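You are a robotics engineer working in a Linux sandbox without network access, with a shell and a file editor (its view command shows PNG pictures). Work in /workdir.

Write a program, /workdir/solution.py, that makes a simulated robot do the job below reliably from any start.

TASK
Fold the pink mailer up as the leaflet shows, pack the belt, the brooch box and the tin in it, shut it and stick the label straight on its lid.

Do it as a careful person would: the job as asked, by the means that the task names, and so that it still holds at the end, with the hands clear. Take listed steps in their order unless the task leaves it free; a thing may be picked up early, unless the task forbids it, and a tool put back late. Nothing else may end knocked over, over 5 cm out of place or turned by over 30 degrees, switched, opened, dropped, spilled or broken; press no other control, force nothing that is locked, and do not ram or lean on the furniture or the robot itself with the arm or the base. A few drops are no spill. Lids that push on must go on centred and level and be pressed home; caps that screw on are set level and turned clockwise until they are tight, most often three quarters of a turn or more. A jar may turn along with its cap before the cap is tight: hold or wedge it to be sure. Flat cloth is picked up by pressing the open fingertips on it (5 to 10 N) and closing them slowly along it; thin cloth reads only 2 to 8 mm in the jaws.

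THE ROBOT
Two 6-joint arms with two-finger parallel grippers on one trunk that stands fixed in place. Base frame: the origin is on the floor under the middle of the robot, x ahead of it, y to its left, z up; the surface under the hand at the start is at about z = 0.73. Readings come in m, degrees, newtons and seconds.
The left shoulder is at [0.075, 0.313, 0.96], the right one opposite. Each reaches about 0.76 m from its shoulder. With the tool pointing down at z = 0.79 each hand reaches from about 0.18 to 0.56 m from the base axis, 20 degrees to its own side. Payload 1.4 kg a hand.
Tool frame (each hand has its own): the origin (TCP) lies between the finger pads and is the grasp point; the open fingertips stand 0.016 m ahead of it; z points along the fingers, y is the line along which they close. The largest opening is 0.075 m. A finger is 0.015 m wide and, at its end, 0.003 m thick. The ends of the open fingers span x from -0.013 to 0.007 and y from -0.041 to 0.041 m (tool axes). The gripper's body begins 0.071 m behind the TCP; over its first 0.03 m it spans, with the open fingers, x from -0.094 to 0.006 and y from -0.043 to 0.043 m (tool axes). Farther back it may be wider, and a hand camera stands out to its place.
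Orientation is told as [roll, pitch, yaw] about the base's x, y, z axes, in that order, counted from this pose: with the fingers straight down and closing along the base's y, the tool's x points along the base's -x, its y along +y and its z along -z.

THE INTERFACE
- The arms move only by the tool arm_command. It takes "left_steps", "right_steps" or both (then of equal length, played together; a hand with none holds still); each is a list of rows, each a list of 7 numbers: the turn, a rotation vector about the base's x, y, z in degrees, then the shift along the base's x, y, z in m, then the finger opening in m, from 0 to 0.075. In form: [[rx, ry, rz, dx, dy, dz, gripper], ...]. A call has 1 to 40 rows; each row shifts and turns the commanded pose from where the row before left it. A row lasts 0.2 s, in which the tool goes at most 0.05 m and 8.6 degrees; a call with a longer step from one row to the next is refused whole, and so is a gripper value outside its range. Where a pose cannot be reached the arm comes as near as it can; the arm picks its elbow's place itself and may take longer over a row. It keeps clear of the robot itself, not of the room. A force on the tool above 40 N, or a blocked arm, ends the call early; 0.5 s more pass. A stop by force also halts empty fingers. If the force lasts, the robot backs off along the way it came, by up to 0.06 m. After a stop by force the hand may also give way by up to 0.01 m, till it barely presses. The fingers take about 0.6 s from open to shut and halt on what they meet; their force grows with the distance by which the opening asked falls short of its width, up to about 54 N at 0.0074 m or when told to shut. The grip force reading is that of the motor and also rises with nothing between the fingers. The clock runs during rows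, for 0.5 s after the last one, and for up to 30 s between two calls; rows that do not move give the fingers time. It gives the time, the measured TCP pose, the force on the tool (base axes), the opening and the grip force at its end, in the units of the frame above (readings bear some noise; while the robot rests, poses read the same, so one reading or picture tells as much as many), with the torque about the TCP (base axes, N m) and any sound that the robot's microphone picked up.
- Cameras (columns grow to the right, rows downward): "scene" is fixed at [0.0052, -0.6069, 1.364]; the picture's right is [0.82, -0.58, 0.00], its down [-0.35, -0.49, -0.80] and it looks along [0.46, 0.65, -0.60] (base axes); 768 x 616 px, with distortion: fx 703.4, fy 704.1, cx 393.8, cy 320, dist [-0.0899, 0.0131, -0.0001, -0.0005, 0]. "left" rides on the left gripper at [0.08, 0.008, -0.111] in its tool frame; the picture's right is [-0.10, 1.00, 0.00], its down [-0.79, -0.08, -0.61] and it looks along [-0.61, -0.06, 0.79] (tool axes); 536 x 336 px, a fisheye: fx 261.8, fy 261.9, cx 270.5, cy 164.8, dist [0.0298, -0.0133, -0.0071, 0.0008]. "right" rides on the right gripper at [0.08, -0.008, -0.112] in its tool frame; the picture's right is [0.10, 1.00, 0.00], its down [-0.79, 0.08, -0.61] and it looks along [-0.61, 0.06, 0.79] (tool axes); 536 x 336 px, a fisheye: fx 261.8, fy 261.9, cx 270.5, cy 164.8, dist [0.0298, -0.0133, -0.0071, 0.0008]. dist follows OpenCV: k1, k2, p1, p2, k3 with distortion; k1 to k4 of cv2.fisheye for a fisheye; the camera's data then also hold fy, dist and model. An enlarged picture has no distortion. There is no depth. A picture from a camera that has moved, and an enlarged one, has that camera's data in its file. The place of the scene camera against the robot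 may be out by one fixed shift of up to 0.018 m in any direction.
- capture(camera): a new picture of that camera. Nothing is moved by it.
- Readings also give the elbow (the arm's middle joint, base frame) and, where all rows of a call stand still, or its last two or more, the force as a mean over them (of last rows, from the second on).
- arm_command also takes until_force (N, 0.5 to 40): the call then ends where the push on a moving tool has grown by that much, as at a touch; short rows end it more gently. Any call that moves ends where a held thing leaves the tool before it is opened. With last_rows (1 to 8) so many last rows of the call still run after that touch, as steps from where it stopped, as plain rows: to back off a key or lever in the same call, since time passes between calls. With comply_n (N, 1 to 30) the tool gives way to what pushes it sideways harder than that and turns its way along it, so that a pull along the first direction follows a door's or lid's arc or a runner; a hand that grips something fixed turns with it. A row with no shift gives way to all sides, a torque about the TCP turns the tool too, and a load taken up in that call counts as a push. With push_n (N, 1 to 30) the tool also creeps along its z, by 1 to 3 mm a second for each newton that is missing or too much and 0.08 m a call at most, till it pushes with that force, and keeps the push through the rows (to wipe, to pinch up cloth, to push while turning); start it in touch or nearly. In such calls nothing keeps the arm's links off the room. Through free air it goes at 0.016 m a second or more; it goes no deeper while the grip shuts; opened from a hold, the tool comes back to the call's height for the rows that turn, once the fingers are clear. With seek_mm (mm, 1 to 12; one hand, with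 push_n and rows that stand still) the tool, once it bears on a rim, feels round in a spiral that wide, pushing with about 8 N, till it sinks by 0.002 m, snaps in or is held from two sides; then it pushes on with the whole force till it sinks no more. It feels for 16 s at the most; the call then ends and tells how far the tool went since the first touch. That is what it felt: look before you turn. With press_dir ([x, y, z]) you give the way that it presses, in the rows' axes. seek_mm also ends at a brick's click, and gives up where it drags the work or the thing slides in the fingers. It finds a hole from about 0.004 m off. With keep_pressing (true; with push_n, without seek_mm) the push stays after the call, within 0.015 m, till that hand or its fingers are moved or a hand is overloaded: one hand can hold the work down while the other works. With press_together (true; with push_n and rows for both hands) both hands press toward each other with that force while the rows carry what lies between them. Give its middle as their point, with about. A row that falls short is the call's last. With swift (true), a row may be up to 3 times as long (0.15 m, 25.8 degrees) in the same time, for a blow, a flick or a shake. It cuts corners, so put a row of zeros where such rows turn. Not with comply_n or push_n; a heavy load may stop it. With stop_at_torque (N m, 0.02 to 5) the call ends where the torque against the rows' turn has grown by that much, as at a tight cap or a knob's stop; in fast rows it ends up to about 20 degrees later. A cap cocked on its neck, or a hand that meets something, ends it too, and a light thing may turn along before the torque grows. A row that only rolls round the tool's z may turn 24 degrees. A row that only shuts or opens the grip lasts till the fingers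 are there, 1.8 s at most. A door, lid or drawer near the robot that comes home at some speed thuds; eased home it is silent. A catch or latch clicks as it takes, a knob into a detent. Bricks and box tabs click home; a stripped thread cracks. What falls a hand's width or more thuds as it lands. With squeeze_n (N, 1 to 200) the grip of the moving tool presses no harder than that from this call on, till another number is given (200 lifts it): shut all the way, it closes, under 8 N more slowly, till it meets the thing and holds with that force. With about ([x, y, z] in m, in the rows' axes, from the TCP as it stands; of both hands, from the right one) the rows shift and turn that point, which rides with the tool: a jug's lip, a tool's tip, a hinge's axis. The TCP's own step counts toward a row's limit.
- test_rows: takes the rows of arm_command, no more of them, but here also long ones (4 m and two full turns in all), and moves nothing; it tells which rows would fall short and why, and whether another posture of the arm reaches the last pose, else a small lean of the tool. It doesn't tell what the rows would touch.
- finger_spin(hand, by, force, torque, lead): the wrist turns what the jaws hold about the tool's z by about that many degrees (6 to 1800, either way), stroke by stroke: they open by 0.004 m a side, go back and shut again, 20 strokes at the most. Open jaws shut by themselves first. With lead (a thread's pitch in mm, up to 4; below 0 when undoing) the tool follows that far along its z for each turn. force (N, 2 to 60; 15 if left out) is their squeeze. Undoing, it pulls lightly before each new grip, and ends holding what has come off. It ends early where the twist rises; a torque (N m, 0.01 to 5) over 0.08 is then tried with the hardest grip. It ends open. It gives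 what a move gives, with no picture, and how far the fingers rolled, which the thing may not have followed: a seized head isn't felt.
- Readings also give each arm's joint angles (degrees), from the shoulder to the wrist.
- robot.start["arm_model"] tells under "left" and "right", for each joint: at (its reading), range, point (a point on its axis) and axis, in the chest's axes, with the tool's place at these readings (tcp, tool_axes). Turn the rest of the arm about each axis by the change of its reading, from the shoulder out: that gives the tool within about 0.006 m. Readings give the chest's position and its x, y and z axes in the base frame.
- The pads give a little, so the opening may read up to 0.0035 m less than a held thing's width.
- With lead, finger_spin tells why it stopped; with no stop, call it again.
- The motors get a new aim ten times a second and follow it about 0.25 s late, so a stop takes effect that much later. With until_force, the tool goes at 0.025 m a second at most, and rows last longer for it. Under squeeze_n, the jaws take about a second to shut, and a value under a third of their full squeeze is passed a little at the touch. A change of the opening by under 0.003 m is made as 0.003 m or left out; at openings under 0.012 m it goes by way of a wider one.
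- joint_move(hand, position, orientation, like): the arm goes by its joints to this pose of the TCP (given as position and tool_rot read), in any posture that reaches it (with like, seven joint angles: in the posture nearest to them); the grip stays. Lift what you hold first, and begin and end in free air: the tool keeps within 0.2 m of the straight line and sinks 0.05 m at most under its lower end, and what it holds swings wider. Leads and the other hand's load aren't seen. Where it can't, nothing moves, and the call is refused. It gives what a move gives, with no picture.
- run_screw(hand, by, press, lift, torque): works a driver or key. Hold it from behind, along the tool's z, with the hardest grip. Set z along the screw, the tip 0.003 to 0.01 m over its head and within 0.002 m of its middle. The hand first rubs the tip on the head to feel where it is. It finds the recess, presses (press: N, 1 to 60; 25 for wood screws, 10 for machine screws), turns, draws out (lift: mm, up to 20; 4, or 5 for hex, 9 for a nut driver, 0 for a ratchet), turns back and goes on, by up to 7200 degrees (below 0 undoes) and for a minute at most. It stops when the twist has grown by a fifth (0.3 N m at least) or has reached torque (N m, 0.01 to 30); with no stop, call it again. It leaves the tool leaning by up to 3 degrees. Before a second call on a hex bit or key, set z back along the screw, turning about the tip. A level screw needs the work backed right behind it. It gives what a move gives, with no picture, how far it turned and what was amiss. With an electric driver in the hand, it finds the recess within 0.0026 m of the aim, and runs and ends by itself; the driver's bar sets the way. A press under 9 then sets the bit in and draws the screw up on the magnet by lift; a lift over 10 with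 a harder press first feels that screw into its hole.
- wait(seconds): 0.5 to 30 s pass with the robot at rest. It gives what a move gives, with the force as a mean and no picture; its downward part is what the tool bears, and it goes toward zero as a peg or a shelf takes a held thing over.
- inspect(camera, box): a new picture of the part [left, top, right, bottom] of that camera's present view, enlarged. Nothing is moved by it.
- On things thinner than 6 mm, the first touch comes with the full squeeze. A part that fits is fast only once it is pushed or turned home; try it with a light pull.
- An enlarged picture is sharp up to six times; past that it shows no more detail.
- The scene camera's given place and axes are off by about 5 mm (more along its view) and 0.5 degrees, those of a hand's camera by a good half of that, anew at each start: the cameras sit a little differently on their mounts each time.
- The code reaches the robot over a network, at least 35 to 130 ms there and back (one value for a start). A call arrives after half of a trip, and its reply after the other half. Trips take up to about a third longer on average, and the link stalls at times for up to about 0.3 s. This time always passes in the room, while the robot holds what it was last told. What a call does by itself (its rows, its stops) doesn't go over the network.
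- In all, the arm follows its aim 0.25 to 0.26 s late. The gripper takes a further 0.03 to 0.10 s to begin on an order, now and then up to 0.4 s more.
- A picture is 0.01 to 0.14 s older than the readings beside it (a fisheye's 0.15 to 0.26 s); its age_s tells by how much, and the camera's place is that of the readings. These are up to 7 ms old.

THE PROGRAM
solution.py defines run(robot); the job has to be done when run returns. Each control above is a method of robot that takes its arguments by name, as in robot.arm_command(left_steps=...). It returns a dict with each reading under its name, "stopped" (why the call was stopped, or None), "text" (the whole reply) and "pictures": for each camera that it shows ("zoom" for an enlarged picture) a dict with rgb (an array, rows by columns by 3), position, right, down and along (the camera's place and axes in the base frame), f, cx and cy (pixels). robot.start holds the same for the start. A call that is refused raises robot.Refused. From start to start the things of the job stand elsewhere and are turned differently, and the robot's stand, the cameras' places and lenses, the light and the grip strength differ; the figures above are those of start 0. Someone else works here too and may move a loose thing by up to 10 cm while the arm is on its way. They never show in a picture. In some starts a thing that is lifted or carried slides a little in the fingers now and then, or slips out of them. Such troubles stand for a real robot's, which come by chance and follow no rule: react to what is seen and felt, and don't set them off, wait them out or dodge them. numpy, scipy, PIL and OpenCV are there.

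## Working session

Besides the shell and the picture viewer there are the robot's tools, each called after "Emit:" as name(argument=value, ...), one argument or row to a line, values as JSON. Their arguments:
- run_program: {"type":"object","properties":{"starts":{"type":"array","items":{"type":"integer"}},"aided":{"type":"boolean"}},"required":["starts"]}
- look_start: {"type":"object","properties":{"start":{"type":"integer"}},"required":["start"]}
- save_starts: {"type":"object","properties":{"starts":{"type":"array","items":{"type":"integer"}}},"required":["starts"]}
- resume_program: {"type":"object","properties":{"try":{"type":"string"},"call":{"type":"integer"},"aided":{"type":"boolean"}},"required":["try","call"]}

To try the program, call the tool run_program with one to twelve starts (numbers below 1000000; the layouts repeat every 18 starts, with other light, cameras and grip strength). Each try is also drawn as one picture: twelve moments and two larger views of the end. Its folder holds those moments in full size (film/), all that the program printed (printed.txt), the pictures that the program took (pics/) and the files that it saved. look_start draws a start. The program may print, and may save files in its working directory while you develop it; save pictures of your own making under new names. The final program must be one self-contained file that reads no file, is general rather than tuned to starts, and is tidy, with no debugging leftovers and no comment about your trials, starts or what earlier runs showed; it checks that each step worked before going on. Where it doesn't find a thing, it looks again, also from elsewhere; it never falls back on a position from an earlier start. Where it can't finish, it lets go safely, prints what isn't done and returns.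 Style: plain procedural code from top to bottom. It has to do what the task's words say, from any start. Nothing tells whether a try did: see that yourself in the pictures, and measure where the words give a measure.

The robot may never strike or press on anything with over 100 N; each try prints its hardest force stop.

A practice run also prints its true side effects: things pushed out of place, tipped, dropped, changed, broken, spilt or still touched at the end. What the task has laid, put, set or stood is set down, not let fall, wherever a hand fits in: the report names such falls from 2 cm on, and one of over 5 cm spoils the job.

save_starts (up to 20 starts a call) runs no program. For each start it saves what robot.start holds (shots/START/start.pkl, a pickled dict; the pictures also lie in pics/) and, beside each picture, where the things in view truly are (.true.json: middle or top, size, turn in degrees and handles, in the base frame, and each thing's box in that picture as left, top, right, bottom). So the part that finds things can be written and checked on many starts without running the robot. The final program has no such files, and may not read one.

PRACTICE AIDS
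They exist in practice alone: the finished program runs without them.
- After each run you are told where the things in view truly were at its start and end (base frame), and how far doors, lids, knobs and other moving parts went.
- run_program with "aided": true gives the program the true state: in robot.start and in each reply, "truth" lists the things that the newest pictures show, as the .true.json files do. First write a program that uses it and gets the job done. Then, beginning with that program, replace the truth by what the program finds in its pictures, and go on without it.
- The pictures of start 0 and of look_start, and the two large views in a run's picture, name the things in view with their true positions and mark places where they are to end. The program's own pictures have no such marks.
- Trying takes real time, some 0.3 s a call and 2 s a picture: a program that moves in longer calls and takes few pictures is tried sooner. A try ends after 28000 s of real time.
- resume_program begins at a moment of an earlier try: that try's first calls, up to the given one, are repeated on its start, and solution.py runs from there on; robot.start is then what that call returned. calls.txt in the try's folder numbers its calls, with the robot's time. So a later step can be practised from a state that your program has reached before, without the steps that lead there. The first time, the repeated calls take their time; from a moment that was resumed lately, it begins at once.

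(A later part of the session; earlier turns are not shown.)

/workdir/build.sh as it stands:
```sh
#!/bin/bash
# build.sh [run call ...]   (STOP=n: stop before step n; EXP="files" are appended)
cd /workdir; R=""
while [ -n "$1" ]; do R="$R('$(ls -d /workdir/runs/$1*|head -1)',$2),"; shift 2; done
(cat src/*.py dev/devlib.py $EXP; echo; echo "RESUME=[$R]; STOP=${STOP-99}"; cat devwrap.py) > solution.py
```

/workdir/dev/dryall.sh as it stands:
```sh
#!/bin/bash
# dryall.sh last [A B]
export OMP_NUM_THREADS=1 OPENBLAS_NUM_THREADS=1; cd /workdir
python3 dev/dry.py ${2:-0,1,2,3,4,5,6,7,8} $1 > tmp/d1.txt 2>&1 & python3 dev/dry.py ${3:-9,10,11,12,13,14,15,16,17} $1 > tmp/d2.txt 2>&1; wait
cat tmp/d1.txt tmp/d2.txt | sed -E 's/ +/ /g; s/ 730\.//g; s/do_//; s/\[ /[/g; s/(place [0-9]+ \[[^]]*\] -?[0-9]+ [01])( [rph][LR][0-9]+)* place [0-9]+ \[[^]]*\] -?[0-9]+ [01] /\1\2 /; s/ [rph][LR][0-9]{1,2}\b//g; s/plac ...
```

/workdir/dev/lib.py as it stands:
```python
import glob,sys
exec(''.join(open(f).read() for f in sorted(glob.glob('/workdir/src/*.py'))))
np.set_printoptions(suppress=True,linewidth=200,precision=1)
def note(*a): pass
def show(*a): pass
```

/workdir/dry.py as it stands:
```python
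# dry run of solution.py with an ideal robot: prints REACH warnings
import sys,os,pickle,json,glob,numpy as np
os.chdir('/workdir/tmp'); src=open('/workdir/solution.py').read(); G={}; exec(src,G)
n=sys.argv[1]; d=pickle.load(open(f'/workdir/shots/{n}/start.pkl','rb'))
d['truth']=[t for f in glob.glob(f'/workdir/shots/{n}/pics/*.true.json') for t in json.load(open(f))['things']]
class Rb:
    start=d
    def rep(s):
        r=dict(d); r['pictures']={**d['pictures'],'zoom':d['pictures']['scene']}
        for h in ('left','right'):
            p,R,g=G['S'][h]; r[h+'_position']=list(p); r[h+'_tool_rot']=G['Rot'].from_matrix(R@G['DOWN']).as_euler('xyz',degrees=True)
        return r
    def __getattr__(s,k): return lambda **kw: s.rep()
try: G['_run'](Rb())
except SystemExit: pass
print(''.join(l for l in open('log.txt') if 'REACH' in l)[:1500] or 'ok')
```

```bash
cd /workdir && cat src/10_geometry.py src/20_motion.py
```

```text
"""Fold a roll-end mailer, pack three things in it, shut it and label it.

Lengths are in millimetres and angles in degrees, except where the robot is spoken to.
The mailer's own frame has its origin on the table under the middle of its base,
X to the right, Y toward the lid and Z up.
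"""
import re
from itertools import islice, product

import cv2
import numpy as np
from scipy.optimize import least_squares
from scipy.spatial import ConvexHull
from scipy.spatial.transform import Rotation

HANDS = ("left", "right")
X_AXIS, Y_AXIS, UP = np.eye(3)
STATE = {}


class Failed(Exception):
    """A step did not work."""


class TurnedDown(Failed):
    """The arms cannot make a move."""


def attempt(step, *arguments):
    """Do a step and tell whether it worked."""
    try:
        step(*arguments)
    except (Failed, STATE["robot"].Refused) as trouble:
        print("Trouble:", trouble)
        note("TROUBLE", trouble)  #dev
        return False
    return True


# ---------------------------------------------------------------- small geometry

def sin(a):
    return np.sin(np.radians(a))


def cos(a):
    return np.cos(np.radians(a))


def vec(*v):
    return np.array(v, float)


def unit(v):
    v = np.asarray(v, float)
    return v / np.linalg.norm(v, axis=-1, keepdims=True)


def dot(a, b):
    return (a * b).sum(-1, keepdims=True)


def cross(a, b):
    return a[..., [1, 2, 0]] * b[..., [2, 0, 1]] - a[..., [2, 0, 1]] * b[..., [1, 2, 0]]


def angle_of(x, y):
    return np.degrees(np.arctan2(y, x))


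def skew(v):
    return vec([0, -v[2], v[1]], [v[2], 0, -v[0]], [-v[1], v[0], 0])


def turn(rotvec):
    """Rotation matrix of a rotation vector."""
    angle = np.linalg.norm(rotvec)
    if angle < 1e-9:
        return np.eye(3)
    k = skew(np.asarray(rotvec, float) / angle)
    return np.eye(3) + sin(angle) * k + (1 - cos(angle)) * k @ k


def rotvec(R):
    return np.degrees(Rotation.from_matrix(R).as_rotvec())


def axes(z, x):
    """Tool axes with the fingers along z and the camera's side as near to x as can be."""
    z = unit(z)
    x = unit(x - z * dot(z, x))
    return np.stack([x, cross(z, x), z], -1)


def wrap(angle, period=360):
    return (angle + period / 2) % period - period / 2


# ---------------------------------------------------------------- the arms' kinematics
# A pose is that of the middle of the fingertips, which stand TIP ahead of the robot's TCP.
# These functions take one pose or an array of them.

TIP = 16.0
SIDE = {"left": -1, "right": 1}
SHOULDER = {"left": vec(60, 300, 960), "right": vec(60, -300, 960)}
UPPER_ARM, FOREARM, WRIST, HAND, ROLL_OFFSET, ELBOW_BEND = 264.0, 252.3, 74.0, 182.1, 44.5, 13.75
JOINT_LOW = vec(-148, -88, ELBOW_BEND, -88, 2, -118)
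JOINT_HIGH = vec(173, 118, 175, 88, 178, 118)
STIFFNESS = vec(80, 80, 80, 10, 10, 10) * np.pi / 180      # N m a degree
TOOL_DOWN = np.diag([-1.0, 1.0, -1.0])


def forward(hand, q):
    """Fingertip position, tool axes, joint axes and joint points at the joint angles q."""
    s = SIDE[hand]
    q = np.split(q, 6, -1)
    out = cos(s * q[0]) * (1, 0, 0) + sin(s * q[0]) * (0, 1, 0)
    across = cross(UP, out)
    a1 = 90 - q[1]
    a2 = a1 - q[2] + ELBOW_BEND
    a3 = a2 - q[3] - ELBOW_BEND
    shoulder = SHOULDER[hand] + 20 * out
    elbow = shoulder + UPPER_ARM * (cos(a1) * out + sin(a1) * UP)
    wrist = elbow + FOREARM * (cos(a2) * out + sin(a2) * UP)
    link = cos(a3) * out + sin(a3) * UP
    centre = wrist + WRIST * link
    k = cross(link, across)
    z = cos(s * (90 - q[4])) * link + sin(s * (90 - q[4])) * across
    x = -cos(s * q[5]) * k - sin(s * q[5]) * cross(z, k)
    return (centre + HAND * z + ROLL_OFFSET * x, np.stack([x, cross(z, x), z], -1),
            np.stack([s * UP + 0 * z, across, across, across, -s * k, s * z], -2),
            np.stack([SHOULDER[hand] + 0 * z, shoulder, elbow, wrist, centre, centre], -2))


def inverse(hand, p, R):
    """Joint angles for a pose, and how far they keep from their limits (below 0: out of reach)."""
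    s = SIDE[hand]
    x, z = R[..., 0], R[..., 2]
    centre = p - HAND * z - ROLL_OFFSET * x - SHOULDER[hand]
    out = unit(centre * (1, 1, 0))
    across = cross(UP, out)
    link = unit(z - across * dot(z, across))
    wrist = centre - WRIST * link
    r, h = dot(wrist, out) - 20, wrist[..., 2:]
    span = np.hypot(r, h)
    bend = np.arccos(np.clip((UPPER_ARM ** 2 + span ** 2 - FOREARM ** 2) / (2 * UPPER_ARM * span), -1, 1))
    a1 = angle_of(r, h) + np.degrees(bend)
    a2 = angle_of(r - UPPER_ARM * cos(a1), h - UPPER_ARM * sin(a1))
    a3 = angle_of(dot(link, out), link[..., 2:])
    k = cross(link, across)
    q = np.concatenate([s * angle_of(out[..., :1], out[..., 1:2]), 90 - a1, a1 - a2 + ELBOW_BEND,
                        wrap(a2 - a3 - ELBOW_BEND), 90 - s * angle_of(dot(z, link), dot(z, across)),
                        s * angle_of(-dot(x, k), -dot(x, cross(z, k)))], -1)
    return q, np.concatenate([q - JOINT_LOW, JOINT_HIGH - q, UPPER_ARM + FOREARM - span], -1).min(-1)


def jacobian(hand, q, point=None):
    """Shift (mm) and turn (degrees) of a point on the tool for a degree of each joint."""
    p, _, joint_axes, points = forward(hand, q)
    levers = (p if point is None else point)[..., None, :] - points
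    return np.concatenate([np.radians(cross(joint_axes, levers)), joint_axes], -1).swapaxes(-1, -2)


def gravity_torque(hand, q):
    """Rough torque (N m) that the arm's own weight puts on each joint."""
    _, R, joint_axes, points = forward(hand, q)
    centres = (points + np.roll(points, -1, -2)) / 2
    centres[..., 5, :] = points[..., 5, :] + R @ vec(10, 0, 70)
    borne = np.triu(np.ones((6, 6))) * 9.81 * vec(0, 1.2, 1.0, 0.45, 0.35, 0.7)
    levers = borne @ centres - borne.sum(1)[:, None] * points
    return dot(cross(levers, -UP), joint_axes)[..., 0] / 1000


# ---------------------------------------------------------------- moving the arms
# Paths are planned for the true fingertips. The commands differ from them by the calibrated
# errors of the joints, by what the soft joints need to push with a given force, and by their friction.

ARM = {}
# Rows: the joints' offsets, their sag for each N m, and the shift and turn of the camera on its mount.
USUAL_ERRORS = np.array([[0] * 6, [0, 0.06, 0.07, 0.45, 0.4, 0], [0] * 6], float)
ERROR_SPREAD = np.array([[2] * 6, [0, 0.03, 0.05, 0.2, 0.2, 0], [3, 3, 3, 0.3, 0.3, 0.3]])
FLEX = vec(0.06, 0.06, 0.07, 0.45, 0.4, 0.4)             # degrees a N m by which the links give, unseen by the motors
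FRICTION = vec(0.2, 0.45, 0.4, 0.35, 0.25, 0.25)       # degrees by which a joint trails its command
# By how much a command may lead each joint, the fingertips, and these beyond 4 mm a newton, before the arm counts as blocked.
MOST_LAG = vec(7.5, 7.5, 7.5, 11, 11, 11, 112, 38)


def start_arms(robot):
    STATE.update({"robot": robot, "reply": robot.start, "heard": "", "at work on": (), "drags": 0, "caution": 0, "locked": []})
    for hand in HANDS:
        ARM[hand] = dict(zip(("offset", "sag", "mount"), USUAL_ERRORS), way_out=[])
        (p, R), (eye, camera_axes) = read_pose(hand), given_pose(robot.start["pictures"][hand])
        ARM[hand]["camera"] = (R.T @ (eye - p), R.T @ camera_axes)
        restart_arm(hand, 1000 * robot.start[hand + "_finger_gap"])


def pose(p, R, gap=0.0, force=(0, 0, 0), finger=0):
    """A waypoint. With finger +1 or -1, p is the end of that finger's pad instead of the middle."""
    return dict(p=np.asarray(p, float) - finger * gap / 2 * R[..., 1], R=R, gap=float(gap),
                force=np.asarray(force, float), torque=np.zeros(3), finger=finger)


def contact(way):
    return way["p"] + np.asarray(way["finger"] * way["gap"] / 2)[..., None] * way["R"][..., 1]


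def read_pose(hand):
    reply = STATE["reply"]
    R = Rotation.from_euler("xyz", reply[hand + "_tool_rot"], degrees=True).as_matrix() @ TOOL_DOWN
    return 1000 * vec(*reply[hand + "_position"]) + TIP * R[:, 2], R


def given_pose(picture):
    """The place and axes of a camera as its picture tells them."""
    u, _, v = np.linalg.svd(np.array([picture["right"], picture["down"], picture["along"]]).T)
    return 1000 * np.array(picture["position"]), u @ v


def read_joints(hand):
    return inverse(hand, *read_pose(hand))[0]


def joint_error(hand, q, load=0.0):
    """By how much the joints truly stand off their readings, while they push with these torques."""
    return ARM[hand]["offset"] + ARM[hand]["sag"] * gravity_torque(hand, q) - FLEX * load


def true_pose(hand):
    q = read_joints(hand)
    return forward(hand, q + joint_error(hand, q, ARM[hand]["load"]))[:2]


def read_gap(hand):
    return 1000 * STATE["reply"][hand + "_finger_gap"]


def restart_arm(hand, gap, load=0.0):
    """After a stop the arm is commanded to about where it reads, or read while it still bore a load."""
    q = read_joints(hand)
    ARM[hand].update(command=forward(hand, q + FLEX * load)[:2], q=q, drift=np.zeros(6), trim=np.zeros(6), load=0.0, exact=False)
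    ARM[hand]["aim"] = pose(*true_pose(hand), min(gap, 75))


def between(a, b, t):
    w = {k: a[k] + t * (b[k] - a[k]) for k in ("p", "gap", "force", "torque", "finger")}
    return {**b, **w, "R": turn(t * rotvec(b["R"] @ a["R"].T)) @ a["R"]}


def push_torque(hand, q, way):
    """The joints' torques for a waypoint's force; less if the arm would lag so far as to count as blocked."""
    wrench = np.concatenate([np.degrees(way["force"]) / 1000, way["torque"]], -1)
    slopes = jacobian(hand, q, contact(way))
    torque = (wrench[..., None] * slopes).sum(-2)
    lag = torque / STIFFNESS
    tip_lag = np.linalg.norm(slopes[..., :3, :] @ lag[..., None], axis=-2)
    lags = np.concatenate([np.abs(lag), tip_lag, tip_lag - 4 * np.sqrt(dot(way["force"], way["force"]))], -1)
    return torque / np.maximum(1, (lags / MOST_LAG).max(-1, keepdims=True))


def as_commanded(hand, way):
    """The pose that the robot is told for a waypoint, which is the one that its own guard looks at."""
    q = inverse(hand, way["p"], way["R"])[0]
    torque = push_torque(hand, q, way)
    p, R = forward(hand, q - joint_error(hand, q, torque) + torque / STIFFNESS)[:2]
    return {**way, "p": p, "R": R}


def row_to(hand, way):
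    """The row of arm_command that takes a hand to a waypoint close by."""
    arm = ARM[hand]
    q, margin = inverse(hand, way["p"], way["R"])
    if margin < 0:
        raise TurnedDown(f"a place is out of the {hand} arm's reach")
    torque = push_torque(hand, q, way)
    q = q - joint_error(hand, q, torque)
    arm["drift"] = np.clip(arm["drift"] + (q - arm["q"]) / 0.25, -1, 1)
    arm["trim"] = arm["trim"] * np.exp(-np.abs(q - arm["q"]) / 3)
    p, R = forward(hand, q + torque / STIFFNESS + FRICTION * arm["drift"] + arm["trim"])[:2]
    p0, R0 = arm["command"]
    shift = (p - TIP * R[:, 2]) - (p0 - TIP * R0[:, 2])
    arm.update(command=(p, R), aim=way, q=q, load=torque)
    return [*rotvec(R @ R0.T), *(shift / 1000), float(np.clip(way.get("shut", way["gap"]), 0, 75)) / 1000]


def play(ways, **options):
    """Play as many waypoints, a row each, as fit in one call. Gives how many were passed, and any reason to stop."""
    before = {hand: dict(ARM[hand]) for hand in ways[0]}
    steps, numbers = {hand + "_steps": [] for hand in before}, []
    try:
        for number, way in enumerate(ways):
            if len(numbers) > 35:
                break
            rows = [row_to(hand, way[hand]) for hand in before]
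            count = int(max(max(np.linalg.norm(r[:3]) / 8.4, np.linalg.norm(r[3:6]) / 0.048) for r in rows)) + 1
            numbers += [number] * count
            for step, r in zip(steps.values(), rows):
                step += [[float(v) / count for v in r[:6]] + [r[6]]] * count
        trial = STATE["robot"].test_rows(**steps)
        if "fall short" in trial["text"]:
            STATE["caution"] += 7
            raise TurnedDown("the arms cannot make a move: " + trial["text"])
    except Failed:
        ARM.update(before)
        raise
    STATE["reply"] = STATE["robot"].arm_command(**steps, **options)
    STATE["heard"] += "".join(reply.get("heard") or "" for reply in (trial, STATE["reply"]))
    odd(trial, STATE["reply"], before)  #dev
    stop = STATE["reply"]["stopped"]
    short = [hand for hand in before if hand + " hand out of reach" in STATE["reply"]["text"]]
    if short and not stop:
        for hand in short:
            restart_arm(hand, ARM[hand]["aim"]["gap"])
        raise TurnedDown(f"the {short[0]} arm fell short of its way")
    row = re.search(r"row (\d+)", stop or "")
    return numbers[int(row[1]) - 1] if row else numbers[-1] + 1, stop


def spaced(paths, speed, spin, push):
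    """The hands' waypoints for each row, at so many mm, degrees and newtons a row."""
    paths = {hand: [ARM[hand]["aim"]] + (path if isinstance(path, list) else [path]) for hand, path in paths.items()}
    longest = max(map(len, paths.values()))
    paths = {hand: path + path[-1:] * (longest - len(path)) for hand, path in paths.items()}
    ways = []
    for i in range(1, longest):
        count = max(max(np.linalg.norm(path[i]["p"] - path[i - 1]["p"]) / speed,
                        np.linalg.norm(rotvec(path[i]["R"] @ path[i - 1]["R"].T)) / spin,
                        np.linalg.norm(path[i]["force"] - path[i - 1]["force"]) / push,
                        abs(path[i]["gap"] - path[i - 1]["gap"]) / 25) for path in paths.values())
        count = max(1, int(np.ceil(count - 1e-6)))
        ways += [{hand: between(path[i - 1], path[i], (k + 1) / count) for hand, path in paths.items()}
                 for k in range(count)]
    return ways


def move(paths, speed=20.0, spin=6.0, push=4.0, rest=1, patience=2, **options):
    """Lead one hand or both through waypoints. A stop slackens both arms; they go on gently, so many times."""
    ways = spaced(paths, speed, spin, push)
    ways += ways[-1:] * rest
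    while ways:
        passed, stop = play(ways, **options)
        ways = ways[passed:]
        if stop:
            note("STOP", stop[:70])  #dev
            aims = {hand: ARM[hand]["aim"] for hand in HANDS}
            for hand, aim in aims.items():
                restart_arm(hand, aim["gap"], ARM[hand]["load"] * (hand not in stop))
                ARM[hand]["aim"]["shut"] = aim.get("shut", aim["gap"])
            patience -= 1
            if patience < 0:
                raise Failed("an arm was stopped: " + stop)
            ways = [{**aims, **way} for way in ways]
            ways = spaced(ways[0] if ways else aims, 3, 2, 1.5) + ways[1:]


def jump(hand, way):
    """Go by the joints to a pose in free air; this also tells the robot the exact command."""
    q = inverse(hand, way["p"], way["R"])[0]
    q = q - joint_error(hand, q)
    p, R = forward(hand, q)[:2]
    STATE["reply"] = STATE["robot"].joint_move(
        hand=hand, position=[float(v) for v in (p - TIP * R[:, 2]) / 1000],
        orientation=[float(v) for v in Rotation.from_matrix(R @ TOOL_DOWN).as_euler("xyz", degrees=True)],
        like=[float(v) for v in np.insert(q, 2, 0)])
    ARM[hand].update(command=(p, R), aim=dict(way, gap=ARM[hand]["aim"]["gap"]), q=q, drift=np.zeros(6), trim=np.zeros(6),
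                     exact=True)


def settle(hand, tolerance=1.0):
    """In free air, nudge the joints until the fingertips are where they are meant to be."""
    for nudges in range(4):
        arm = ARM[hand]
        lag = arm["q"] - read_joints(hand)
        slope = jacobian(hand, arm["q"])[:3]
        if np.linalg.norm(slope @ lag) < tolerance:
            break
        if nudges and np.linalg.norm(slope @ lag) > 12:
            raise Failed(f"something is in the {hand} hand's way")
        large = np.linalg.norm(slope * lag, axis=0) > tolerance / 2
        arm["trim"] = arm["trim"] + np.where(large & (lag * arm["drift"] > 0), lag, 0)
        arm["drift"] = np.where(large, np.sign(lag), arm["drift"])
        move({hand: arm["aim"]}, rest=0)
    note("settle", hand, nudges, jacobian(hand, arm["q"])[:3] @ (arm["q"] - read_joints(hand)))  #dev
```

```bash
cd /workdir && cat dev/dry.py && cat src/45_look.py
```

```text
# dry run: python3 dev/dry.py LAYOUT[,LAYOUT..] [first [last]]  or  RUN:CALL [last];  V=1 explains each plan
import sys,os,pickle,time
exec(open('/workdir/dev/lib.py').read()); exec(open('/workdir/dev/layouts.py').read())
V=os.environ.get('V'); OUT=[]
def note(*a):
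    if isinstance(a[0],str) and a[0] in('room','plan','hold','no plan at','TROUBLE','no view','place','drag to'):
        if V: print(' ',*[round(x) if isinstance(x,float) and x<1e9 else x for x in a])
        elif a[0] in('room','plan','hold'): OUT.append(f'{a[0][0]}{a[1][0].upper()}{a[2]:.0f}')
        else: OUT.append(' '.join(str(round(x) if isinstance(x,float) else x) for x in a))
def closeup(*a,**k): pass
keep=closeup
snap=pause=things=lab=settle=fit_mailer=calibrate=closeup
tstr=lambda:''
[exec(open('/workdir/'+f).read(),globals()) for f in os.environ.get('EXP','').split()]
if V: exec(open('/workdir/dev/explain.py').read())
def take(h): return {'x':1}
def look_for(name,hand,places):
    if name=='label' and hand=='left': THINGS[name]=dict(foot=places[0],yaw=0)
    if not view_over(hand,places[0]): OUT.append('noview:'+name)
    furnish()
def spot(*a): return True
def locate(*a): return dict(clearness=0)
_push=push_aside
def push_aside(name):
    _push(name); THINGS[name]['foot']=on_mailer(43*GOODS[name]['side'],GOODS[name]['spot'][1],3)
class Rb:
    class Refused(Exception): pass
    start=pickle.load(open('/workdir/shots/16/start.pkl','rb'))
def play(ways,**o):
    for way in ways:
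        for h in way: row_to(h,way[h])
    w={h:ARM[h]['aim'] for h in HANDS}; STATE['heard']+='click'*(fold('front wall')==90 and STATE.get('chg',0)>0)
    v=min(room_gaps(h,w[h],[w[other(h)]]).min() for h in ways[0])
    if v<0: OUT.append(f'!!{"".join(h[0] for h in ways[0])}{in_mailer(w[h]["p"]).round()}{v:.0f}'+str([(h[0],room_gaps(h,w[h],[]).min().round().item(),int(room_gaps(h,w[h],[w[other(h)]]).argmin())) for h in ways[0]]))
    return len(ways),None
def jump(h,w): ARM[h]['exact']=True
def true_pose(h): return (ARM[h]['aim']['p'],ARM[h]['aim']['R']) if 'aim' in ARM[h] else read_pose(h)
def read_gap(h): return ARM[h]['aim']['gap'] if 'aim' in ARM[h] else 75
_cw=change_walls
def change_walls(*a): _cw(*a); STATE['chg']=1
_repeat=repeat
def repeat(step,done,panels,tries):
    for _ in range(tries):
        if done(): return
        step(); withdraw()
        if os.environ.get('LOOK'): look()
        if fold('right back ear')>0 and fold('left outer wall')<10: MAILER['folds']['back wall']=74
    raise Failed('tries')
if not os.environ.get('LOOK'): look=closeup
def go(first,last):
    for s in STEPS[first:last]:
        t=time.time(); OUT.clear()
        if V: print('--',s.__name__)
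        try: s()
        except Failed as e: print('  ',s.__name__,*OUT,'FAILED',e); break
        print('  ',s.__name__,*OUT,f'({time.time()-t:.0f}s)',flush=True)
if ':' in sys.argv[1]:
    run,call=sys.argv[1].split(':')
    S=pickle.load(open(glob.glob(f'/workdir/runs/{run}*')[0]+f'/state_{call}.pkl','rb'))
    for k,v in S['g'].items():
        if k in globals(): globals()[k].clear(); globals()[k].update(v)
    STATE['robot']=Rb(); go(S['i'],int(sys.argv[2]) if len(sys.argv)>2 else 99)
else:
  for i in map(int,sys.argv[1].split(',')):
    start_arms(Rb()); set_layout(i); print('layout',i,MAIL[i])
    for h in HANDS: row_to(h,home(h))
    STATE['table edge']=outline_points()[:,0].min()-8
    if os.environ.get('LOOK'): survey()
    go(1,int(sys.argv[2]) if len(sys.argv)>2 else 99)


# ---------------------------------------------------------------- looking at the mailer as it is folded

def view_poses(hand, eye, target):
    """Poses, rolled every way, in which the hand's camera sees a target just over its fingers."""
    place, camera_axes = ARM[hand]["camera"]
    ahead = unit(target - eye)
    aimed = axes(ahead, cross(ahead, Y_AXIS + 0.01)) @ turn(vec(-13, 0, 0)) @ camera_axes.T
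    R = np.array([turn(roll * ahead) @ aimed for roll in range(0, 360, 15)])
    return pose(eye - R @ place, R, 75)


def view_from(hand, eyes, target):
    """A picture from the first of some places that the hand's camera can take, or None."""
    for eye in eyes:
        ways = view_poses(hand, eye, target)
        q, margin = inverse(hand, ways["p"], ways["R"])
        apart = hand_gaps(arm_balls(hand, ways), arm_balls(other(hand), ARM[other(hand)]["aim"])).min(-1)
        fit = np.flatnonzero((margin > 10) & (clearance(hand, ways) > 35) & (apart > 65))
        if len(fit):
            best = fit[np.abs(q[fit] - ARM[hand]["q"]).sum(1).argmin()]
            if attempt(travel, hand, pose(ways["p"][best], ways["R"][best], 75), 2):
                return take(hand)
    note("no view", hand, in_mailer(eyes[0]))  #dev
    return None


def mailer_views(hand, higher):
    s = SIDE[hand]
    views = []
    for x, y, z in ((190, -90, 270), (270, 50, 230), (70, -30, 380)):
        eyes = [on_mailer(s * (x + dx), y + dy, z + dz + higher) for dx, dy, dz in
                ((0, 0, 0), (0, 0, 35), (30, 25, 35), (30, -30, 35), (60, 0, 70), (0, 50, 70), (90, -40, 70))]
        views.append(view_from(hand, eyes, on_mailer(0, 15, 55)))
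    go_home(hand)
    return [view for view in views if view]


def look(*names):
    """With the hands that are free, find where the mailer lies and how far these panels are folded."""
    for higher in (0, 60, 120):
        views = [view for hand in HANDS if not ARM[hand]["way_out"] for view in mailer_views(hand, higher)]
        if views and fit_mailer(views, names):
            return
    raise Failed("the mailer cannot be made out")
```

```bash
cd /workdir && sed -i 's/^snap=pause=things=lab=settle=fit_mailer=calibrate=closeup/snap=pause=things=lab=settle=calibrate=closeup\ndef fit_mailer(*a,**k): return True/' dev/dry.py && time LOOK=1 timeout 570 dev/dryall.sh 99 10,13 15,17
```

```text
real	9m30.014s
user	0m0.009s
sys	0m0.008s
```

```bash
cd /workdir && pkill -f dry.py; cat tmp/d1.txt tmp/d2.txt | cut -c1-600
```

```text
layout 10 (330, -8, -109)
   do_front_wall place 180 [350.  30. 730.] -74 0 place 27 [350.  30. 730.] -74 0 rR0 place 27 [350.  30. 730.] -74 0 rR7 hL1 (47s)
   do_back_wall place 246 [318.  15. 730.] -90 0 rR0 rL0 hR221 hR12 (55s)
   do_right_ears place 220 [358.  45. 730.] -90 0 rL0 pR163 pR432 (113s)
   do_left_ears place 26 [358.  45. 730.] -90 0 rR0 pL133 pL122 (92s)
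   do_left_side place 26 [358.  45. 730.] -90 0 rL0 rR0 (3s)
   do_right_side place 32 [358.  45. 730.] -90 0 rR49 place 239 [382.   0. 730.] -90 0 (7s)
   do_packing place 5 [382.   0. 730.] -90 0 rL3 place 5 [382.   0. 730.] -90 0 rL7 place 5 [382.   0. 730.] -90 0 rL0 (7s)
   do_left_flaps place 5 [382.   0. 730.] -90 0 rR0 rL0 pL0 pL47 (28s)
   do_right_wing place 5 [382.   0. 730.] -90 0 rL0 pR58 (20s)
   do_lid place 16 [382.   0. 730.] -90 0 rR0 hL96 (51s)
   do_label place 16 [382.   0. 730.] -90 0 rR11 hL1 (4s)
layout 13 (347, -66, -88)
   do_front_wall place 155 [358. -45. 730.] -90 0 place 4 [358. -45. 730.] -90 0 rR0 place 4 [358. -45. 730.] -90 0 rR2 hL5 (26s)
   do_back_wall place 33 [358. -45. 730.] -90 1 rL0 rR2 hL204 hL0 (14s)
   do_right_ears place 202 [358. -15. 730.] -90 0 rL0 pR163 pR466 (44s)
   do_left_ears place 91 [358. -15. 730.] -90 0 rR0 pL163 pL110 (33s)
   do_left_side place 85 [358. -15. 730.] -90 0 rL9 (4s)
   do_right_side place 31 [358. -15. 730.] -90 0 rR49 place 33 [358. -15. 730.] -90 0 (4s)
   do_packing place 0 [358. -15. 730.] -90 0 rL0 place 0 [358. -15. 730.] -90 0 rL7 place 0 [358. -15. 730.] -90 0 rL0 (7s)
layout 15 (377, -116, -81)
   do_front_wall place 28 [ 377. -116.  730.] -81 0 rR0 place 28 [ 377. -116.  730.] -81 0 rR4 hL12 (26s)
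   do_back_wall place 85 [382. -90. 730.] -90 0 rR0 rL50 hR297 hR13 (70s)
   do_right_ears place 4 [358. -30. 730.] -90 0 rL0 pR163 pR133 (104s)
   do_left_ears place 48 [374. -90. 730.] -90 0 rR0 pL146 pL180 (101s)
   do_left_side place 44 [374. -90. 730.] -90 0 rL0 rR34 (3s)
   do_right_side place 5 [358. -30. 730.] -90 0 rR49 place 31 [358. -30. 730.] -90 0 (5s)
   do_packing place 0 [358. -30. 730.] -90 0 rL0 place 0 [358. -30. 730.] -90 0 rL0 place 0 [358. -30. 730.] -90 0 rL0 (10s)
   do_left_flaps place 6 [358. -30. 730.] -90 0 rR0 rL0 pL0 pL58 (26s)
   do_right_wing place 6 [358. -30. 730.] -90 0 rL0 pR47 (22s)
   do_lid place 31 [358. -30. 730.] -90 0 rR6 hL248 (54s)
   do_label place 26 [358. -30. 730.] -90 0 rR26 hL1 (5s)
layout 17 (442, -47, -81)
   do_front_wall place 74 [442. -47. 730.] -81 0 rR0 place 74 [442. -47. 730.] -81 0 rR0 hL5 (17s)
   do_back_wall place 26 [374. -15. 730.] -90 0 rR0 rL0 hR229 hR0 (16s)
   do_right_ears place 15 [374.  60. 730.] -90 0 rL0 pR150 pR159 (41s)
   do_left_ears place 12 [374.  30. 730.] -90 0 rR0 pL145 pL110 (35s)
   do_left_side place 11 [374.  30. 730.] -90 0 rL0 (2s)
   do_right_side place 4 [374.   0. 730.] -90 0 rR49 place 28 [374.   0. 730.] -90 0 (3s)
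   do_packing place 2 [374.   0. 730.] -90 0 rL185 place 2 [374.   0. 730.] -90 0 rL7 place 2 [374.   0. 730.] -90 0 rL0 (11s)
```

```bash
cd /workdir && cat dev/devlib.py devwrap.py src/99_run.py && grep -n "truth" src/*.py
```

```text
import json, time, pickle, os
np.set_printoptions(suppress=True,linewidth=200,precision=1)
LOG=open('log.txt','w'); T_START=time.time()
def note(*a):
    print(globals()['WRAP'].n if 'WRAP' in globals() else '',*[round(float(x),1) if isinstance(x,(float,np.floating)) else x for x in a],file=LOG); LOG.flush()
TRUTH={}; T0={}
def absorb(r):
    for t in r.get('truth',[]) if isinstance(r,dict) else []:
        TRUTH[t['name'].replace('pink mailer ','').replace(' flap','')]=dict(t,n=globals()['WRAP'].n)
def tstr():
    n=max([t['n'] for t in TRUTH.values()],default=0); T={k:t for k,t in TRUTH.items() if t['n']>=n-1}; s=''
    if 'pink mailer' in T:
        m=T['pink mailer']; s+=f"M{np.round(1000*vec(*m['centre'])).astype(int)} {m['yaw']:.0f} t{m['tilt']} "
    return s+' '.join(f"{''.join(w[0] for w in k.split())}={t['now']:.0f}" for k,t in sorted(T.items()) if 'now' in t and abs(t['now'])>0.5)
def show(h,tag='',finger=0):
    p,R=true_pose(h); w=ARM[h]['aim']
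    note(tag,h[0],'aim',in_mailer(w['p']+finger*w['gap']/2*w['R'][:,1]),'is',in_mailer(p+finger*read_gap(h)/2*R[:,1]),tstr())
DATA=open('views.pkl','wb')
def keep(kind,views,**more):
    pickle.dump(dict(kind=kind,n=WRAP.n,views=[{k:v for k,v in w.items() if k not in('pink','hidden','behind arms')} for w in views],truth=dict(TRUTH),T0=dict(T0),
        MAILER=pickle.loads(pickle.dumps(MAILER)),ARM={h:dict(ARM[h]) for h in HANDS},ROOM=dict(ROOM),THINGS=dict(THINGS),**more),DATA); DATA.flush()
def snap(*cams):
    keep('snap',[take(c) for c in cams])
def zoom(P,half):
    c=dict(STATE['robot'].start['pictures']['scene']); c['eye'],c['axes']=given_pose(c)
    u,v=project(c,P); a=half*c['f']/np.linalg.norm(P-c['eye'])
    return STATE['robot'].inspect(camera='scene',box=[int(max(0,u-a*1.25)),int(max(0,v-a)),int(min(767,u+a*1.25)),int(min(615,v+a))])
def closeup(half=260): return zoom(on_mailer(0,20,50),half)
def centre(name):
    if name not in TRUTH: return np.zeros(3)
    c=1000*vec(*TRUTH[name]['centre'])
    if not T0: m=TRUTH['pink mailer']; o=1000*vec(*m['centre']); T0.update(o=o,d=(MAILER['place']-o)*(1,1,0)+(MAILER['place'][2]-730)*UP,y=MAILER['yaw']-m['yaw']); note('frame',T0['d'],T0['y'])
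    return turn(T0['y']*UP)@(c-T0['o'])+T0['o']+T0['d']
def off_truth(name,t):
    n={'tray':'order tray'}.get(name,name)
    return 'no truth' if n not in TRUTH or 'foot' not in t else f"off {(t['foot']-centre(n))[:2]} {wrap(t['yaw']-TRUTH[n]['yaw']-T0['y'],90):.0f}"
def things(): note(*[f"{n}{in_mailer(centre(n)).round()} {TRUTH[n]['yaw']:.0f} t{TRUTH[n]['tilt']}" for n in GOODS if n in TRUTH])
def lab(tag=''):
    t=TRUTH.get('label')
    if not t: return note(tag,f'gap {read_gap("right"):.1f}')
    note(tag,'label',in_mailer(centre('label')),'from tip',(centre('label')-true_pose('right')[0]).round(),t['yaw']-MAILER['yaw'],t['tilt'],f'gap {read_gap("right"):.1f}')
def true_mailer():
    m=TRUTH['pink mailer']; c=centre('pink mailer')
    return dict(place=vec(c[0],c[1],MAILER['place'][2]),yaw=m['yaw']+T0['y'],folds={k:t['now'] for k,t in TRUTH.items() if 'now' in t})
def report(views,names,m,c):
    z=closeup()['pictures']['zoom']; keep('look',views,names=names,zoom=z,locked=STATE['locked']); ab=lambda k:''.join(w[0] for w in k.split())
    T=true_mailer() if 'pink mailer' in TRUTH else None
    d=lambda a,b:'%.1f,%.1f,%.1f'%(*((a['place']-b['place'])@turn(b['yaw']*UP))[:2],a['yaw']-b['yaw'])
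    note('LOOK',len(views),f'c={c:.2f} moved',d(m,MAILER),*[f"{ab(k)}:{m['folds'][k]:.0f}" for k in names],*(['| err',d(m,T),
      *[f"!{ab(k)}:{m['folds'].get(k,0):.0f}/{a:.0f}" for k,a in T['folds'].items() if abs(a-m['folds'].get(k,0))>6 and TRUTH[k]['n']>=WRAP.n-1],'|',tstr()] if T else []))
def odd(trial,rep,hands):
    if trial.get('heard'): note('ODD trial heard',trial['heard'])
    for l in rep['text'].splitlines():
        if not re.match(r'(time|left_|right_|chest|left joints|right joints|stops so far|head pan|heard|stopped in|truth)',l): note('ODD',l[:400])
    if globals().get('TRACE'):
        for h in hands: note('  tr',h[0],(read_pose(h)[0]-ARM[h]['command'][0]).round(),'at',in_mailer(true_pose(h)[0]).round(),'F',rep[h+'_wrist_force'],ARM[h]['q'].round(),TRUTH.get('label',{}).get('centre'))

def run(robot):
    import traceback
    out=open('replies.pkl','wb')
    class W:
        Refused=getattr(robot,'Refused',Exception); n=0
        start=dict(robot.start)
        def __getattr__(s,k):
            def f(**kw):
                W.n+=1
                r=getattr(robot,k)(**kw); absorb(r)
                pickle.dump((W.n,k,kw,{a:b for a,b in r.items() if a!='pictures' or W.n<0}),out); out.flush()
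                return r
            return f
    globals()['WRAP']=W; w=W(); first=0
    if RESUME:
        C=[(pickle.load(open(f'{d}/state_{n}.pkl','rb')),n) for d,n in RESUME]
        S,W.n=min(C,key=lambda c:abs(c[0]['g']['STATE']['reply']['time']-robot.start['time'])+100*sum(np.abs(vec(*c[0]['g']['STATE']['reply'][h+'_position'])-robot.start[h+'_position']).sum() for h in HANDS)); W.start=S['start']
        for k,v in S['g'].items(): globals()[k].clear(); globals()[k].update(v)
        STATE['robot']=w; first=S['i']
    else: start_arms(w); absorb(W.start)
    pickle.dump((W.n,'start',{},W.start),out)
    def save(i):
        g={k:dict(globals()[k]) for k in('ARM','MAILER','ROOM','STATE','T0','TRUTH','THINGS')}; g['STATE'].pop('robot')
        pickle.dump(dict(i=i,g=g,start=W.start),open(f'state_{W.n}.pkl','wb'))
    globals()['SAVE']=lambda:(save(W.i),note('saved'))
    plain=look
    def saving_look(*names):
        plain(*names)
        if not any(ARM[h]['way_out'] for h in HANDS): save(W.i); note('saved')
    globals()['look']=saving_look
    for i,step in enumerate(STEPS+[None]):
        if i<first: continue
        W.i=i; save(i)
        note('=====',i,getattr(step,'__name__',''),f"t={STATE['reply']['time']:.0f} real={time.time()-T_START:.0f}")
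        if step is None or i>=STOP: break
        try: step()
        except Exception as e:
            note('EXC',''.join(traceback.format_exc().splitlines(True)[-8:])); print('FAILED',step.__name__,repr(e)); return


# ---------------------------------------------------------------- the job

def repeat(step, is_done, panels, tries):
    """Work at a step, look at what came of it, and go on till it is done."""
    STATE.update(drags=0, caution=0)
    for _ in range(tries):
        if is_done():
            return
        attempt(step)
        if not attempt(withdraw):
            withdraw()
        look(*panels)
    if not is_done():
        raise Failed("it did not work in several tries")


def get_ready():
    """finding the things"""
    calibrate()
    survey()


def do_front_wall():
    """folding the front wall"""
    repeat(raise_front_wall, lambda: fold("front wall") > 77, ["front wall"], 8)


def do_back_wall():
    """folding the back wall"""
    repeat(raise_back_wall, lambda: fold("back wall") > 70, ["front wall", "back wall", "lid"], 7)


def do_right_ears():
    """folding the right ears"""
    repeat(lambda: fold_ears("right"), lambda: ears_are_in("right"), ["front wall", "back wall", *ears("right")], 5)


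def do_left_ears():
    """folding the left ears"""
    repeat(lambda: fold_ears("left"), lambda: ears_are_in("left"), ["front wall", "back wall", *ears("left")], 5)


def do_left_side():
    """rolling and locking the left side"""
    repeat(fold_left_side, lambda: side_is_locked("left"), ["back wall", "left back ear", *side_panels("left")], 5)
    note_locked("left")


def do_right_side():
    """rolling and locking the right side"""
    repeat(fold_right_side, lambda: side_is_locked("right"), side_panels("right"), 4)
    note_locked("right")


def do_packing():
    """packing the belt, the brooch box and the tin"""
    for name in GOODS:
        if not attempt(repeat, lambda: pack(name), lambda: is_packed(name), ["lid"], 6) and not is_inside(THINGS[name]["foot"]):
            raise Failed(f"the {name} is not in the mailer")
    withdraw()


def do_left_flaps():
    """folding the tuck flap and the lid's left wing"""
    repeat(fold_tuck_and_left_wing, lambda: tuck_is_folded() and wing_is_folded("left"), ["lid", "tuck", "left lid wing"], 5)


def do_right_wing():
    """folding the lid's right wing"""
    repeat(fold_right_wing, lambda: wing_is_folded("right"), ["lid", "tuck", "right lid wing"], 5)


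def do_lid():
    """shutting the lid"""
    repeat(shut_lid, lid_is_shut, ["lid", "tuck"], 5)


def do_label():
    """sticking the label on"""
    repeat(stick_label, label_is_on, [], 4)


STEPS = [get_ready, do_front_wall, do_back_wall, do_right_ears, do_left_ears, do_left_side, do_right_side, do_packing,
         do_left_flaps, do_right_wing, do_lid, do_label]


def run(robot):
    start_arms(robot)
    for number, step in enumerate(STEPS):
        if not attempt(step):
            print("Not done:", "; ".join(rest.__doc__ for rest in STEPS[number:]))
            break
    else:
        print("The mailer is folded, packed, shut and labelled.")
    attempt(withdraw)
src/47_things.py:99:    note("spot", name, len(views), *found.values(), off_truth(name, found))  #dev
```

```bash
cd /workdir && ./build.sh && python3 -c "import ast;ast.parse(open('solution.py').read())" && wc -l solution.py && df -h /workdir | tail -1
```

```text
2925 solution.py
/dev/vda        252G  9.4G   72G  12% /
```

Emit:
run_program(
  starts=[82,83,84,85,86,87,88,89,90,91,92,93],
  aided=true,
)

```text
start 82: the program ran to its end; ended at 2423 s after 1924 calls; force stops 0; side effects: none; picture: runs/102_start82/film.png
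truly, at the start (base frame, m): pink mailer middle [0.33, -0.008, 0.731], turned -109.0 degrees; belt middle [0.605, 0.311, 0.744], turned 79.0 degrees; pink mailer inside top [0.334, -0.009, 0.733], turned -109.0 degrees; brooch box middle [0.526, 0.326, 0.744], turned 83.0 degrees; tin middle [0.448, 0.341, 0.744], turned 79.0 degrees; label middle [0.421, -0.247, 0.805], turned -110.0 degrees; pink mailer front wall middle [0.25, 0.02, 0.731], turned to 0.0 degrees (shut 90.0, open 0.0); pink mailer right front ear middle [0.215, -0.083, 0.731], turned to -0.0 degrees (shut 90.0, open 0.0); pink mailer right outer wall middle [0.29, -0.12, 0.731], turned to -0.0 degrees (shut 90.0, open 0.0); pink mailer right wall top middle [0.279, -0.152, 0.731], turned to 0.0 degrees (shut 90.0, open 0.0); order tray middle [0.526, 0.326, 0.736], turned 79.0 degrees; pink mailer back wall middle [0.41, -0.036, 0.731], turned to -0.0 degrees (shut 90.0, open 0.0); pink mailer left inner wall middle [0.391, 0.168, 0.731], turned to 0.0 degrees (shut 90.0, open 0.0); pink mailer right inner wall middle [0.268, -0.183, 0.731], turned to 0.0 degrees (shut 90.0, open 0.0); pink mailer right back ear middle [0.372, -0.138, 0.731], turned to 0.0 degrees (shut 90.0, open 0.0); pink mailer left front ear middle [0.287, 0.123, 0.731], turned to -0.0 degrees (shut 90.0, open 0.0)
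truly, at the end (base frame, m): pink mailer middle [0.352, -0.019, 0.731], turned -87.0 degrees; label middle [0.354, -0.039, 0.792], turned -86.0 degrees; label feeder middle [0.464, -0.262, 0.767], turned -110.0 degrees; pink mailer right wall top middle [0.357, -0.104, 0.792], turned to 90.5 degrees (shut 90.0, open 0.0); order tray middle [0.526, 0.326, 0.736], turned 79.0 degrees; pink mailer right front ear middle [0.326, -0.106, 0.761], turned to 89.5 degrees (shut 90.0, open 0.0); pink mailer left wall top middle [0.347, 0.066, 0.793], turned to 86.4 degrees (shut 90.0, open 0.0); pink mailer right outer wall middle [0.357, -0.108, 0.762], turned to 89.5 degrees (shut 90.0, open 0.0); pink mailer right inner wall middle [0.356, -0.101, 0.762], turned to 88.8 degrees (shut 90.0, open 0.0); pink mailer right lid wing middle [0.357, -0.096, 0.768], turned to 89.1 degrees (shut 90.0, open 0.0); pink mailer left outer wall middle [0.347, 0.069, 0.762], turned to 89.6 degrees (shut 90.0, open 0.0); pink mailer left inner wall middle [0.347, 0.062, 0.763], turned to 93.0 degrees (shut 90.0, open 0.0); pink mailer left lid wing middle [0.348, 0.057, 0.768], turned to 92.1 degrees (shut 90.0, open 0.0); pink mailer front wall middle [0.297, -0.022, 0.762], turned to 89.3 degrees (shut 90.0, open 0.0); pink mailer tuck flap middle [0.3, -0.022, 0.761], turned to 88.2 degrees (shut 90.0, open 0.0); pink mailer lid middle [0.352, -0.019, 0.79], turned to 91.4 degrees (shut 90.0, open 0.0)
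truly, parts that move: pink mailer front wall turns from 90 (shut) to 0 (open) degrees: 0 at the start, 0 to 135.4 on the way, 89.3 at the end; pink mailer right front ear turns from 90 (shut) to 0 (open) degrees: -0 at the start, -1.9 to 159.9 on the way, 89.5 at the end; pink mailer right outer wall turns from 90 (shut) to 0 (open) degrees: -0 at the start, -0.5 to 90.4 on the way, 89.5 at the end; pink mailer right wall top turns from 90 (shut) to 0 (open) degrees: 0 at the start, -0.5 to 98.8 on the way, 90.5 at the end; pink mailer back wall turns from 90 (shut) to 0 (open) degrees: -0 at the start, -0 to 141.1 on the way, 91.1 at the end; pink mailer left inner wall turns from 90 (shut) to 0 (open) degrees: 0 at the start, 0 to 111.4 on the way, 93 at the end; pink mailer right inner wall turns from 90 (shut) to 0 (open) degrees: 0 at the start, 0 to 107.2 on the way, 88.8 at the end; pink mailer right back ear turns from 90 (shut) to 0 (open) degrees: 0 at the start, -10.2 to 161.2 on the way, 89.5 at the end

start 83: the program ran to its end; ended at 2200 s after 1842 calls; force stops 0; side effects: none; picture: runs/102_start83/film.png
truly, at the start (base frame, m): pink mailer middle [0.459, -0.152, 0.731], turned -127.0 degrees; belt middle [0.475, 0.192, 0.744], turned -64.0 degrees; pink mailer inside top [0.462, -0.154, 0.733], turned -127.0 degrees; brooch box middle [0.547, 0.226, 0.744], turned -60.0 degrees; tin middle [0.619, 0.261, 0.744], turned -64.0 degrees; label middle [0.475, -0.451, 0.805], turned -90.0 degrees; pink mailer right outer wall middle [0.388, -0.247, 0.731], turned to -0.0 degrees (shut 90.0, open 0.0); pink mailer right wall top middle [0.368, -0.274, 0.731], turned to 0.0 degrees (shut 90.0, open 0.0); pink mailer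 right front ear middle [0.328, -0.189, 0.731], turned to -0.0 degrees (shut 90.0, open 0.0); pink mailer right inner wall middle [0.348, -0.301, 0.731], turned to 0.0 degrees (shut 90.0, open 0.0); pink mailer right back ear middle [0.461, -0.289, 0.731], turned to 0.0 degrees (shut 90.0, open 0.0); pink mailer front wall middle [0.392, -0.102, 0.731], turned to 0.0 degrees (shut 90.0, open 0.0); pink mailer back wall middle [0.527, -0.203, 0.731], turned to -0.0 degrees (shut 90.0, open 0.0); pink mailer right lid wing middle [0.534, -0.332, 0.731], turned to 0.0 degrees (shut 90.0, open 0.0); pink mailer lid middle [0.593, -0.252, 0.731], turned to -0.0 degrees (shut 90.0, open 0.0); pink mailer left front ear middle [0.458, -0.015, 0.731], turned to -0.0 degrees (shut 90.0, open 0.0)
truly, at the end (base frame, m): label middle [0.381, -0.052, 0.792], turned -92.0 degrees; pink mailer right wall top middle [0.38, -0.115, 0.793], turned to 88.6 degrees (shut 90.0, open 0.0); label feeder middle [0.52, -0.452, 0.767], turned -90.0 degrees; pink mailer right outer wall middle [0.38, -0.118, 0.762], turned to 89.5 degrees (shut 90.0, open 0.0); pink mailer right inner wall middle [0.38, -0.111, 0.763], turned to 90.7 degrees (shut 90.0, open 0.0); pink mailer right lid wing middle [0.381, -0.106, 0.768], turned to 91.4 degrees (shut 90.0, open 0.0); pink mailer left wall top middle [0.384, 0.055, 0.793], turned to 86.2 degrees (shut 90.0, open 0.0); pink mailer left outer wall middle [0.384, 0.059, 0.762], turned to 89.6 degrees (shut 90.0, open 0.0); order tray middle [0.547, 0.226, 0.736], turned -64.0 degrees; pink mailer left inner wall middle [0.384, 0.052, 0.763], turned to 93.1 degrees (shut 90.0, open 0.0); pink mailer left lid wing middle [0.385, 0.047, 0.768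], turned to 89.4 degrees (shut 90.0, open 0.0); pink mailer lid middle [0.382, -0.03, 0.79], turned to 91.4 degrees (shut 90.0, open 0.0); pink mailer front wall middle [0.328, -0.029, 0.762], turned to 89.3 degrees (shut 90.0, open 0.0); pink mailer tuck flap middle [0.331, -0.029, 0.761], turned to 88.1 degrees (shut 90.0, open 0.0); pink mailer back wall middle [0.435, -0.031, 0.762], turned to 91.1 degrees (shut 90.0, open 0.0)
truly, parts that move: pink mailer right outer wall turns from 90 (shut) to 0 (open) degrees: -0 at the start, -0 to 90.4 on the way, 89.5 at the end; pink mailer right wall top turns from 90 (shut) to 0 (open) degrees: 0 at the start, -0.3 to 98.2 on the way, 88.6 at the end; pink mailer right front ear turns from 90 (shut) to 0 (open) degrees: -0 at the start, -5.8 to 159.8 on the way, 89.5 at the end; pink mailer right inner wall turns from 90 (shut) to 0 (open) degrees: 0 at the start, 0 to 109.9 on the way, 90.7 at the end; pink mailer right back ear turns from 90 (shut) to 0 (open) degrees: 0 at the start, -8.7 to 151 on the way, 89.5 at the end; pink mailer front wall turns from 90 (shut) to 0 (open) degrees: 0 at the start, -0.5 to 137.7 on the way, 89.3 at the end; pink mailer back wall turns from 90 (shut) to 0 (open) degrees: -0 at the start, -0.1 to 140.4 on the way, 91.1 at the end; pink mailer right lid wing turns from 90 (shut) to 0 (open) degrees: 0 at the start, -0.1 to 162.1 on the way, 91.4 at the end

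start 84: the program ran to its end; ended at 2317 s after 1826 calls; force stops 1, the hardest at 48 N; side effects: none; picture: runs/102_start84/film.png
truly, at the start (base frame, m): pink mailer middle [0.312, -0.157, 0.731], turned -88.0 degrees; belt middle [0.277, 0.217, 0.744], turned -90.0 degrees; pink mailer inside top [0.316, -0.157, 0.733], turned -88.0 degrees; brooch box middle [0.357, 0.217, 0.744], turned -86.0 degrees; tin middle [0.437, 0.218, 0.744], turned -90.0 degrees; label middle [0.313, -0.47, 0.805], turned -100.0 degrees; pink mailer left inner wall middle [0.304, 0.029, 0.731], turned to 0.0 degrees (shut 90.0, open 0.0); pink mailer front wall middle [0.228, -0.161, 0.731], turned to 0.0 degrees (shut 90.0, open 0.0); pink mailer left wall top middle [0.305, -0.004, 0.731], turned to 0.0 degrees (shut 90.0, open 0.0); pink mailer back wall middle [0.396, -0.153, 0.731], turned to -0.0 degrees (shut 90.0, open 0.0); pink mailer left outer wall middle [0.307, -0.038, 0.731], turned to -0.0 degrees (shut 90.0, open 0.0); pink mailer left front ear middle [0.224, -0.052, 0.731], turned to -0.0 degrees (shut 90.0, open 0.0); pink mailer right outer wall middle [0.317, -0.276, 0.731], turned to -0.0 degrees (shut 90.0, open 0.0); pink mailer left back ear middle [0.39, -0.045, 0.731], turned to 0.0 degrees (shut 90.0, open 0.0); order tray middle [0.357, 0.217, 0.736], turned -90.0 degrees; pink mailer right front ear middle [0.233, -0.269, 0.731], turned to -0.0 degrees (shut 90.0, open 0.0)
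truly, at the end (base frame, m): label middle [0.384, -0.064, 0.793], turned -88.0 degrees; label feeder middle [0.357, -0.478, 0.767], turned -100.0 degrees; order tray middle [0.357, 0.217, 0.736], turned -90.0 degrees; pink mailer right wall top middle [0.379, -0.127, 0.793], turned to 89.9 degrees (shut 90.0, open 0.0); pink mailer right outer wall middle [0.379, -0.131, 0.762], turned to 89.5 degrees (shut 90.0, open 0.0); pink mailer right inner wall middle [0.379, -0.124, 0.763], turned to 89.4 degrees (shut 90.0, open 0.0); pink mailer right lid wing middle [0.38, -0.118, 0.768], turned to 93.1 degrees (shut 90.0, open 0.0); pink mailer left wall top middle [0.372, 0.043, 0.793], turned to 89.2 degrees (shut 90.0, open 0.0); pink mailer left outer wall middle [0.372, 0.046, 0.762], turned to 89.5 degrees (shut 90.0, open 0.0); pink mailer front wall middle [0.321, -0.044, 0.762], turned to 89.4 degrees (shut 90.0, open 0.0); pink mailer left inner wall middle [0.373, 0.039, 0.763], turned to 90.1 degrees (shut 90.0, open 0.0); pink mailer tuck flap middle [0.324, -0.044, 0.761], turned to 88.1 degrees (shut 90.0, open 0.0); pink mailer left lid wing middle [0.374, 0.033, 0.768], turned to 93.1 degrees (shut 90.0, open 0.0); pink mailer lid middle [0.376, -0.042, 0.79], turned to 91.5 degrees (shut 90.0, open 0.0); pink mailer back wall middle [0.429, -0.04, 0.762], turned to 91.0 degrees (shut 90.0, open 0.0)
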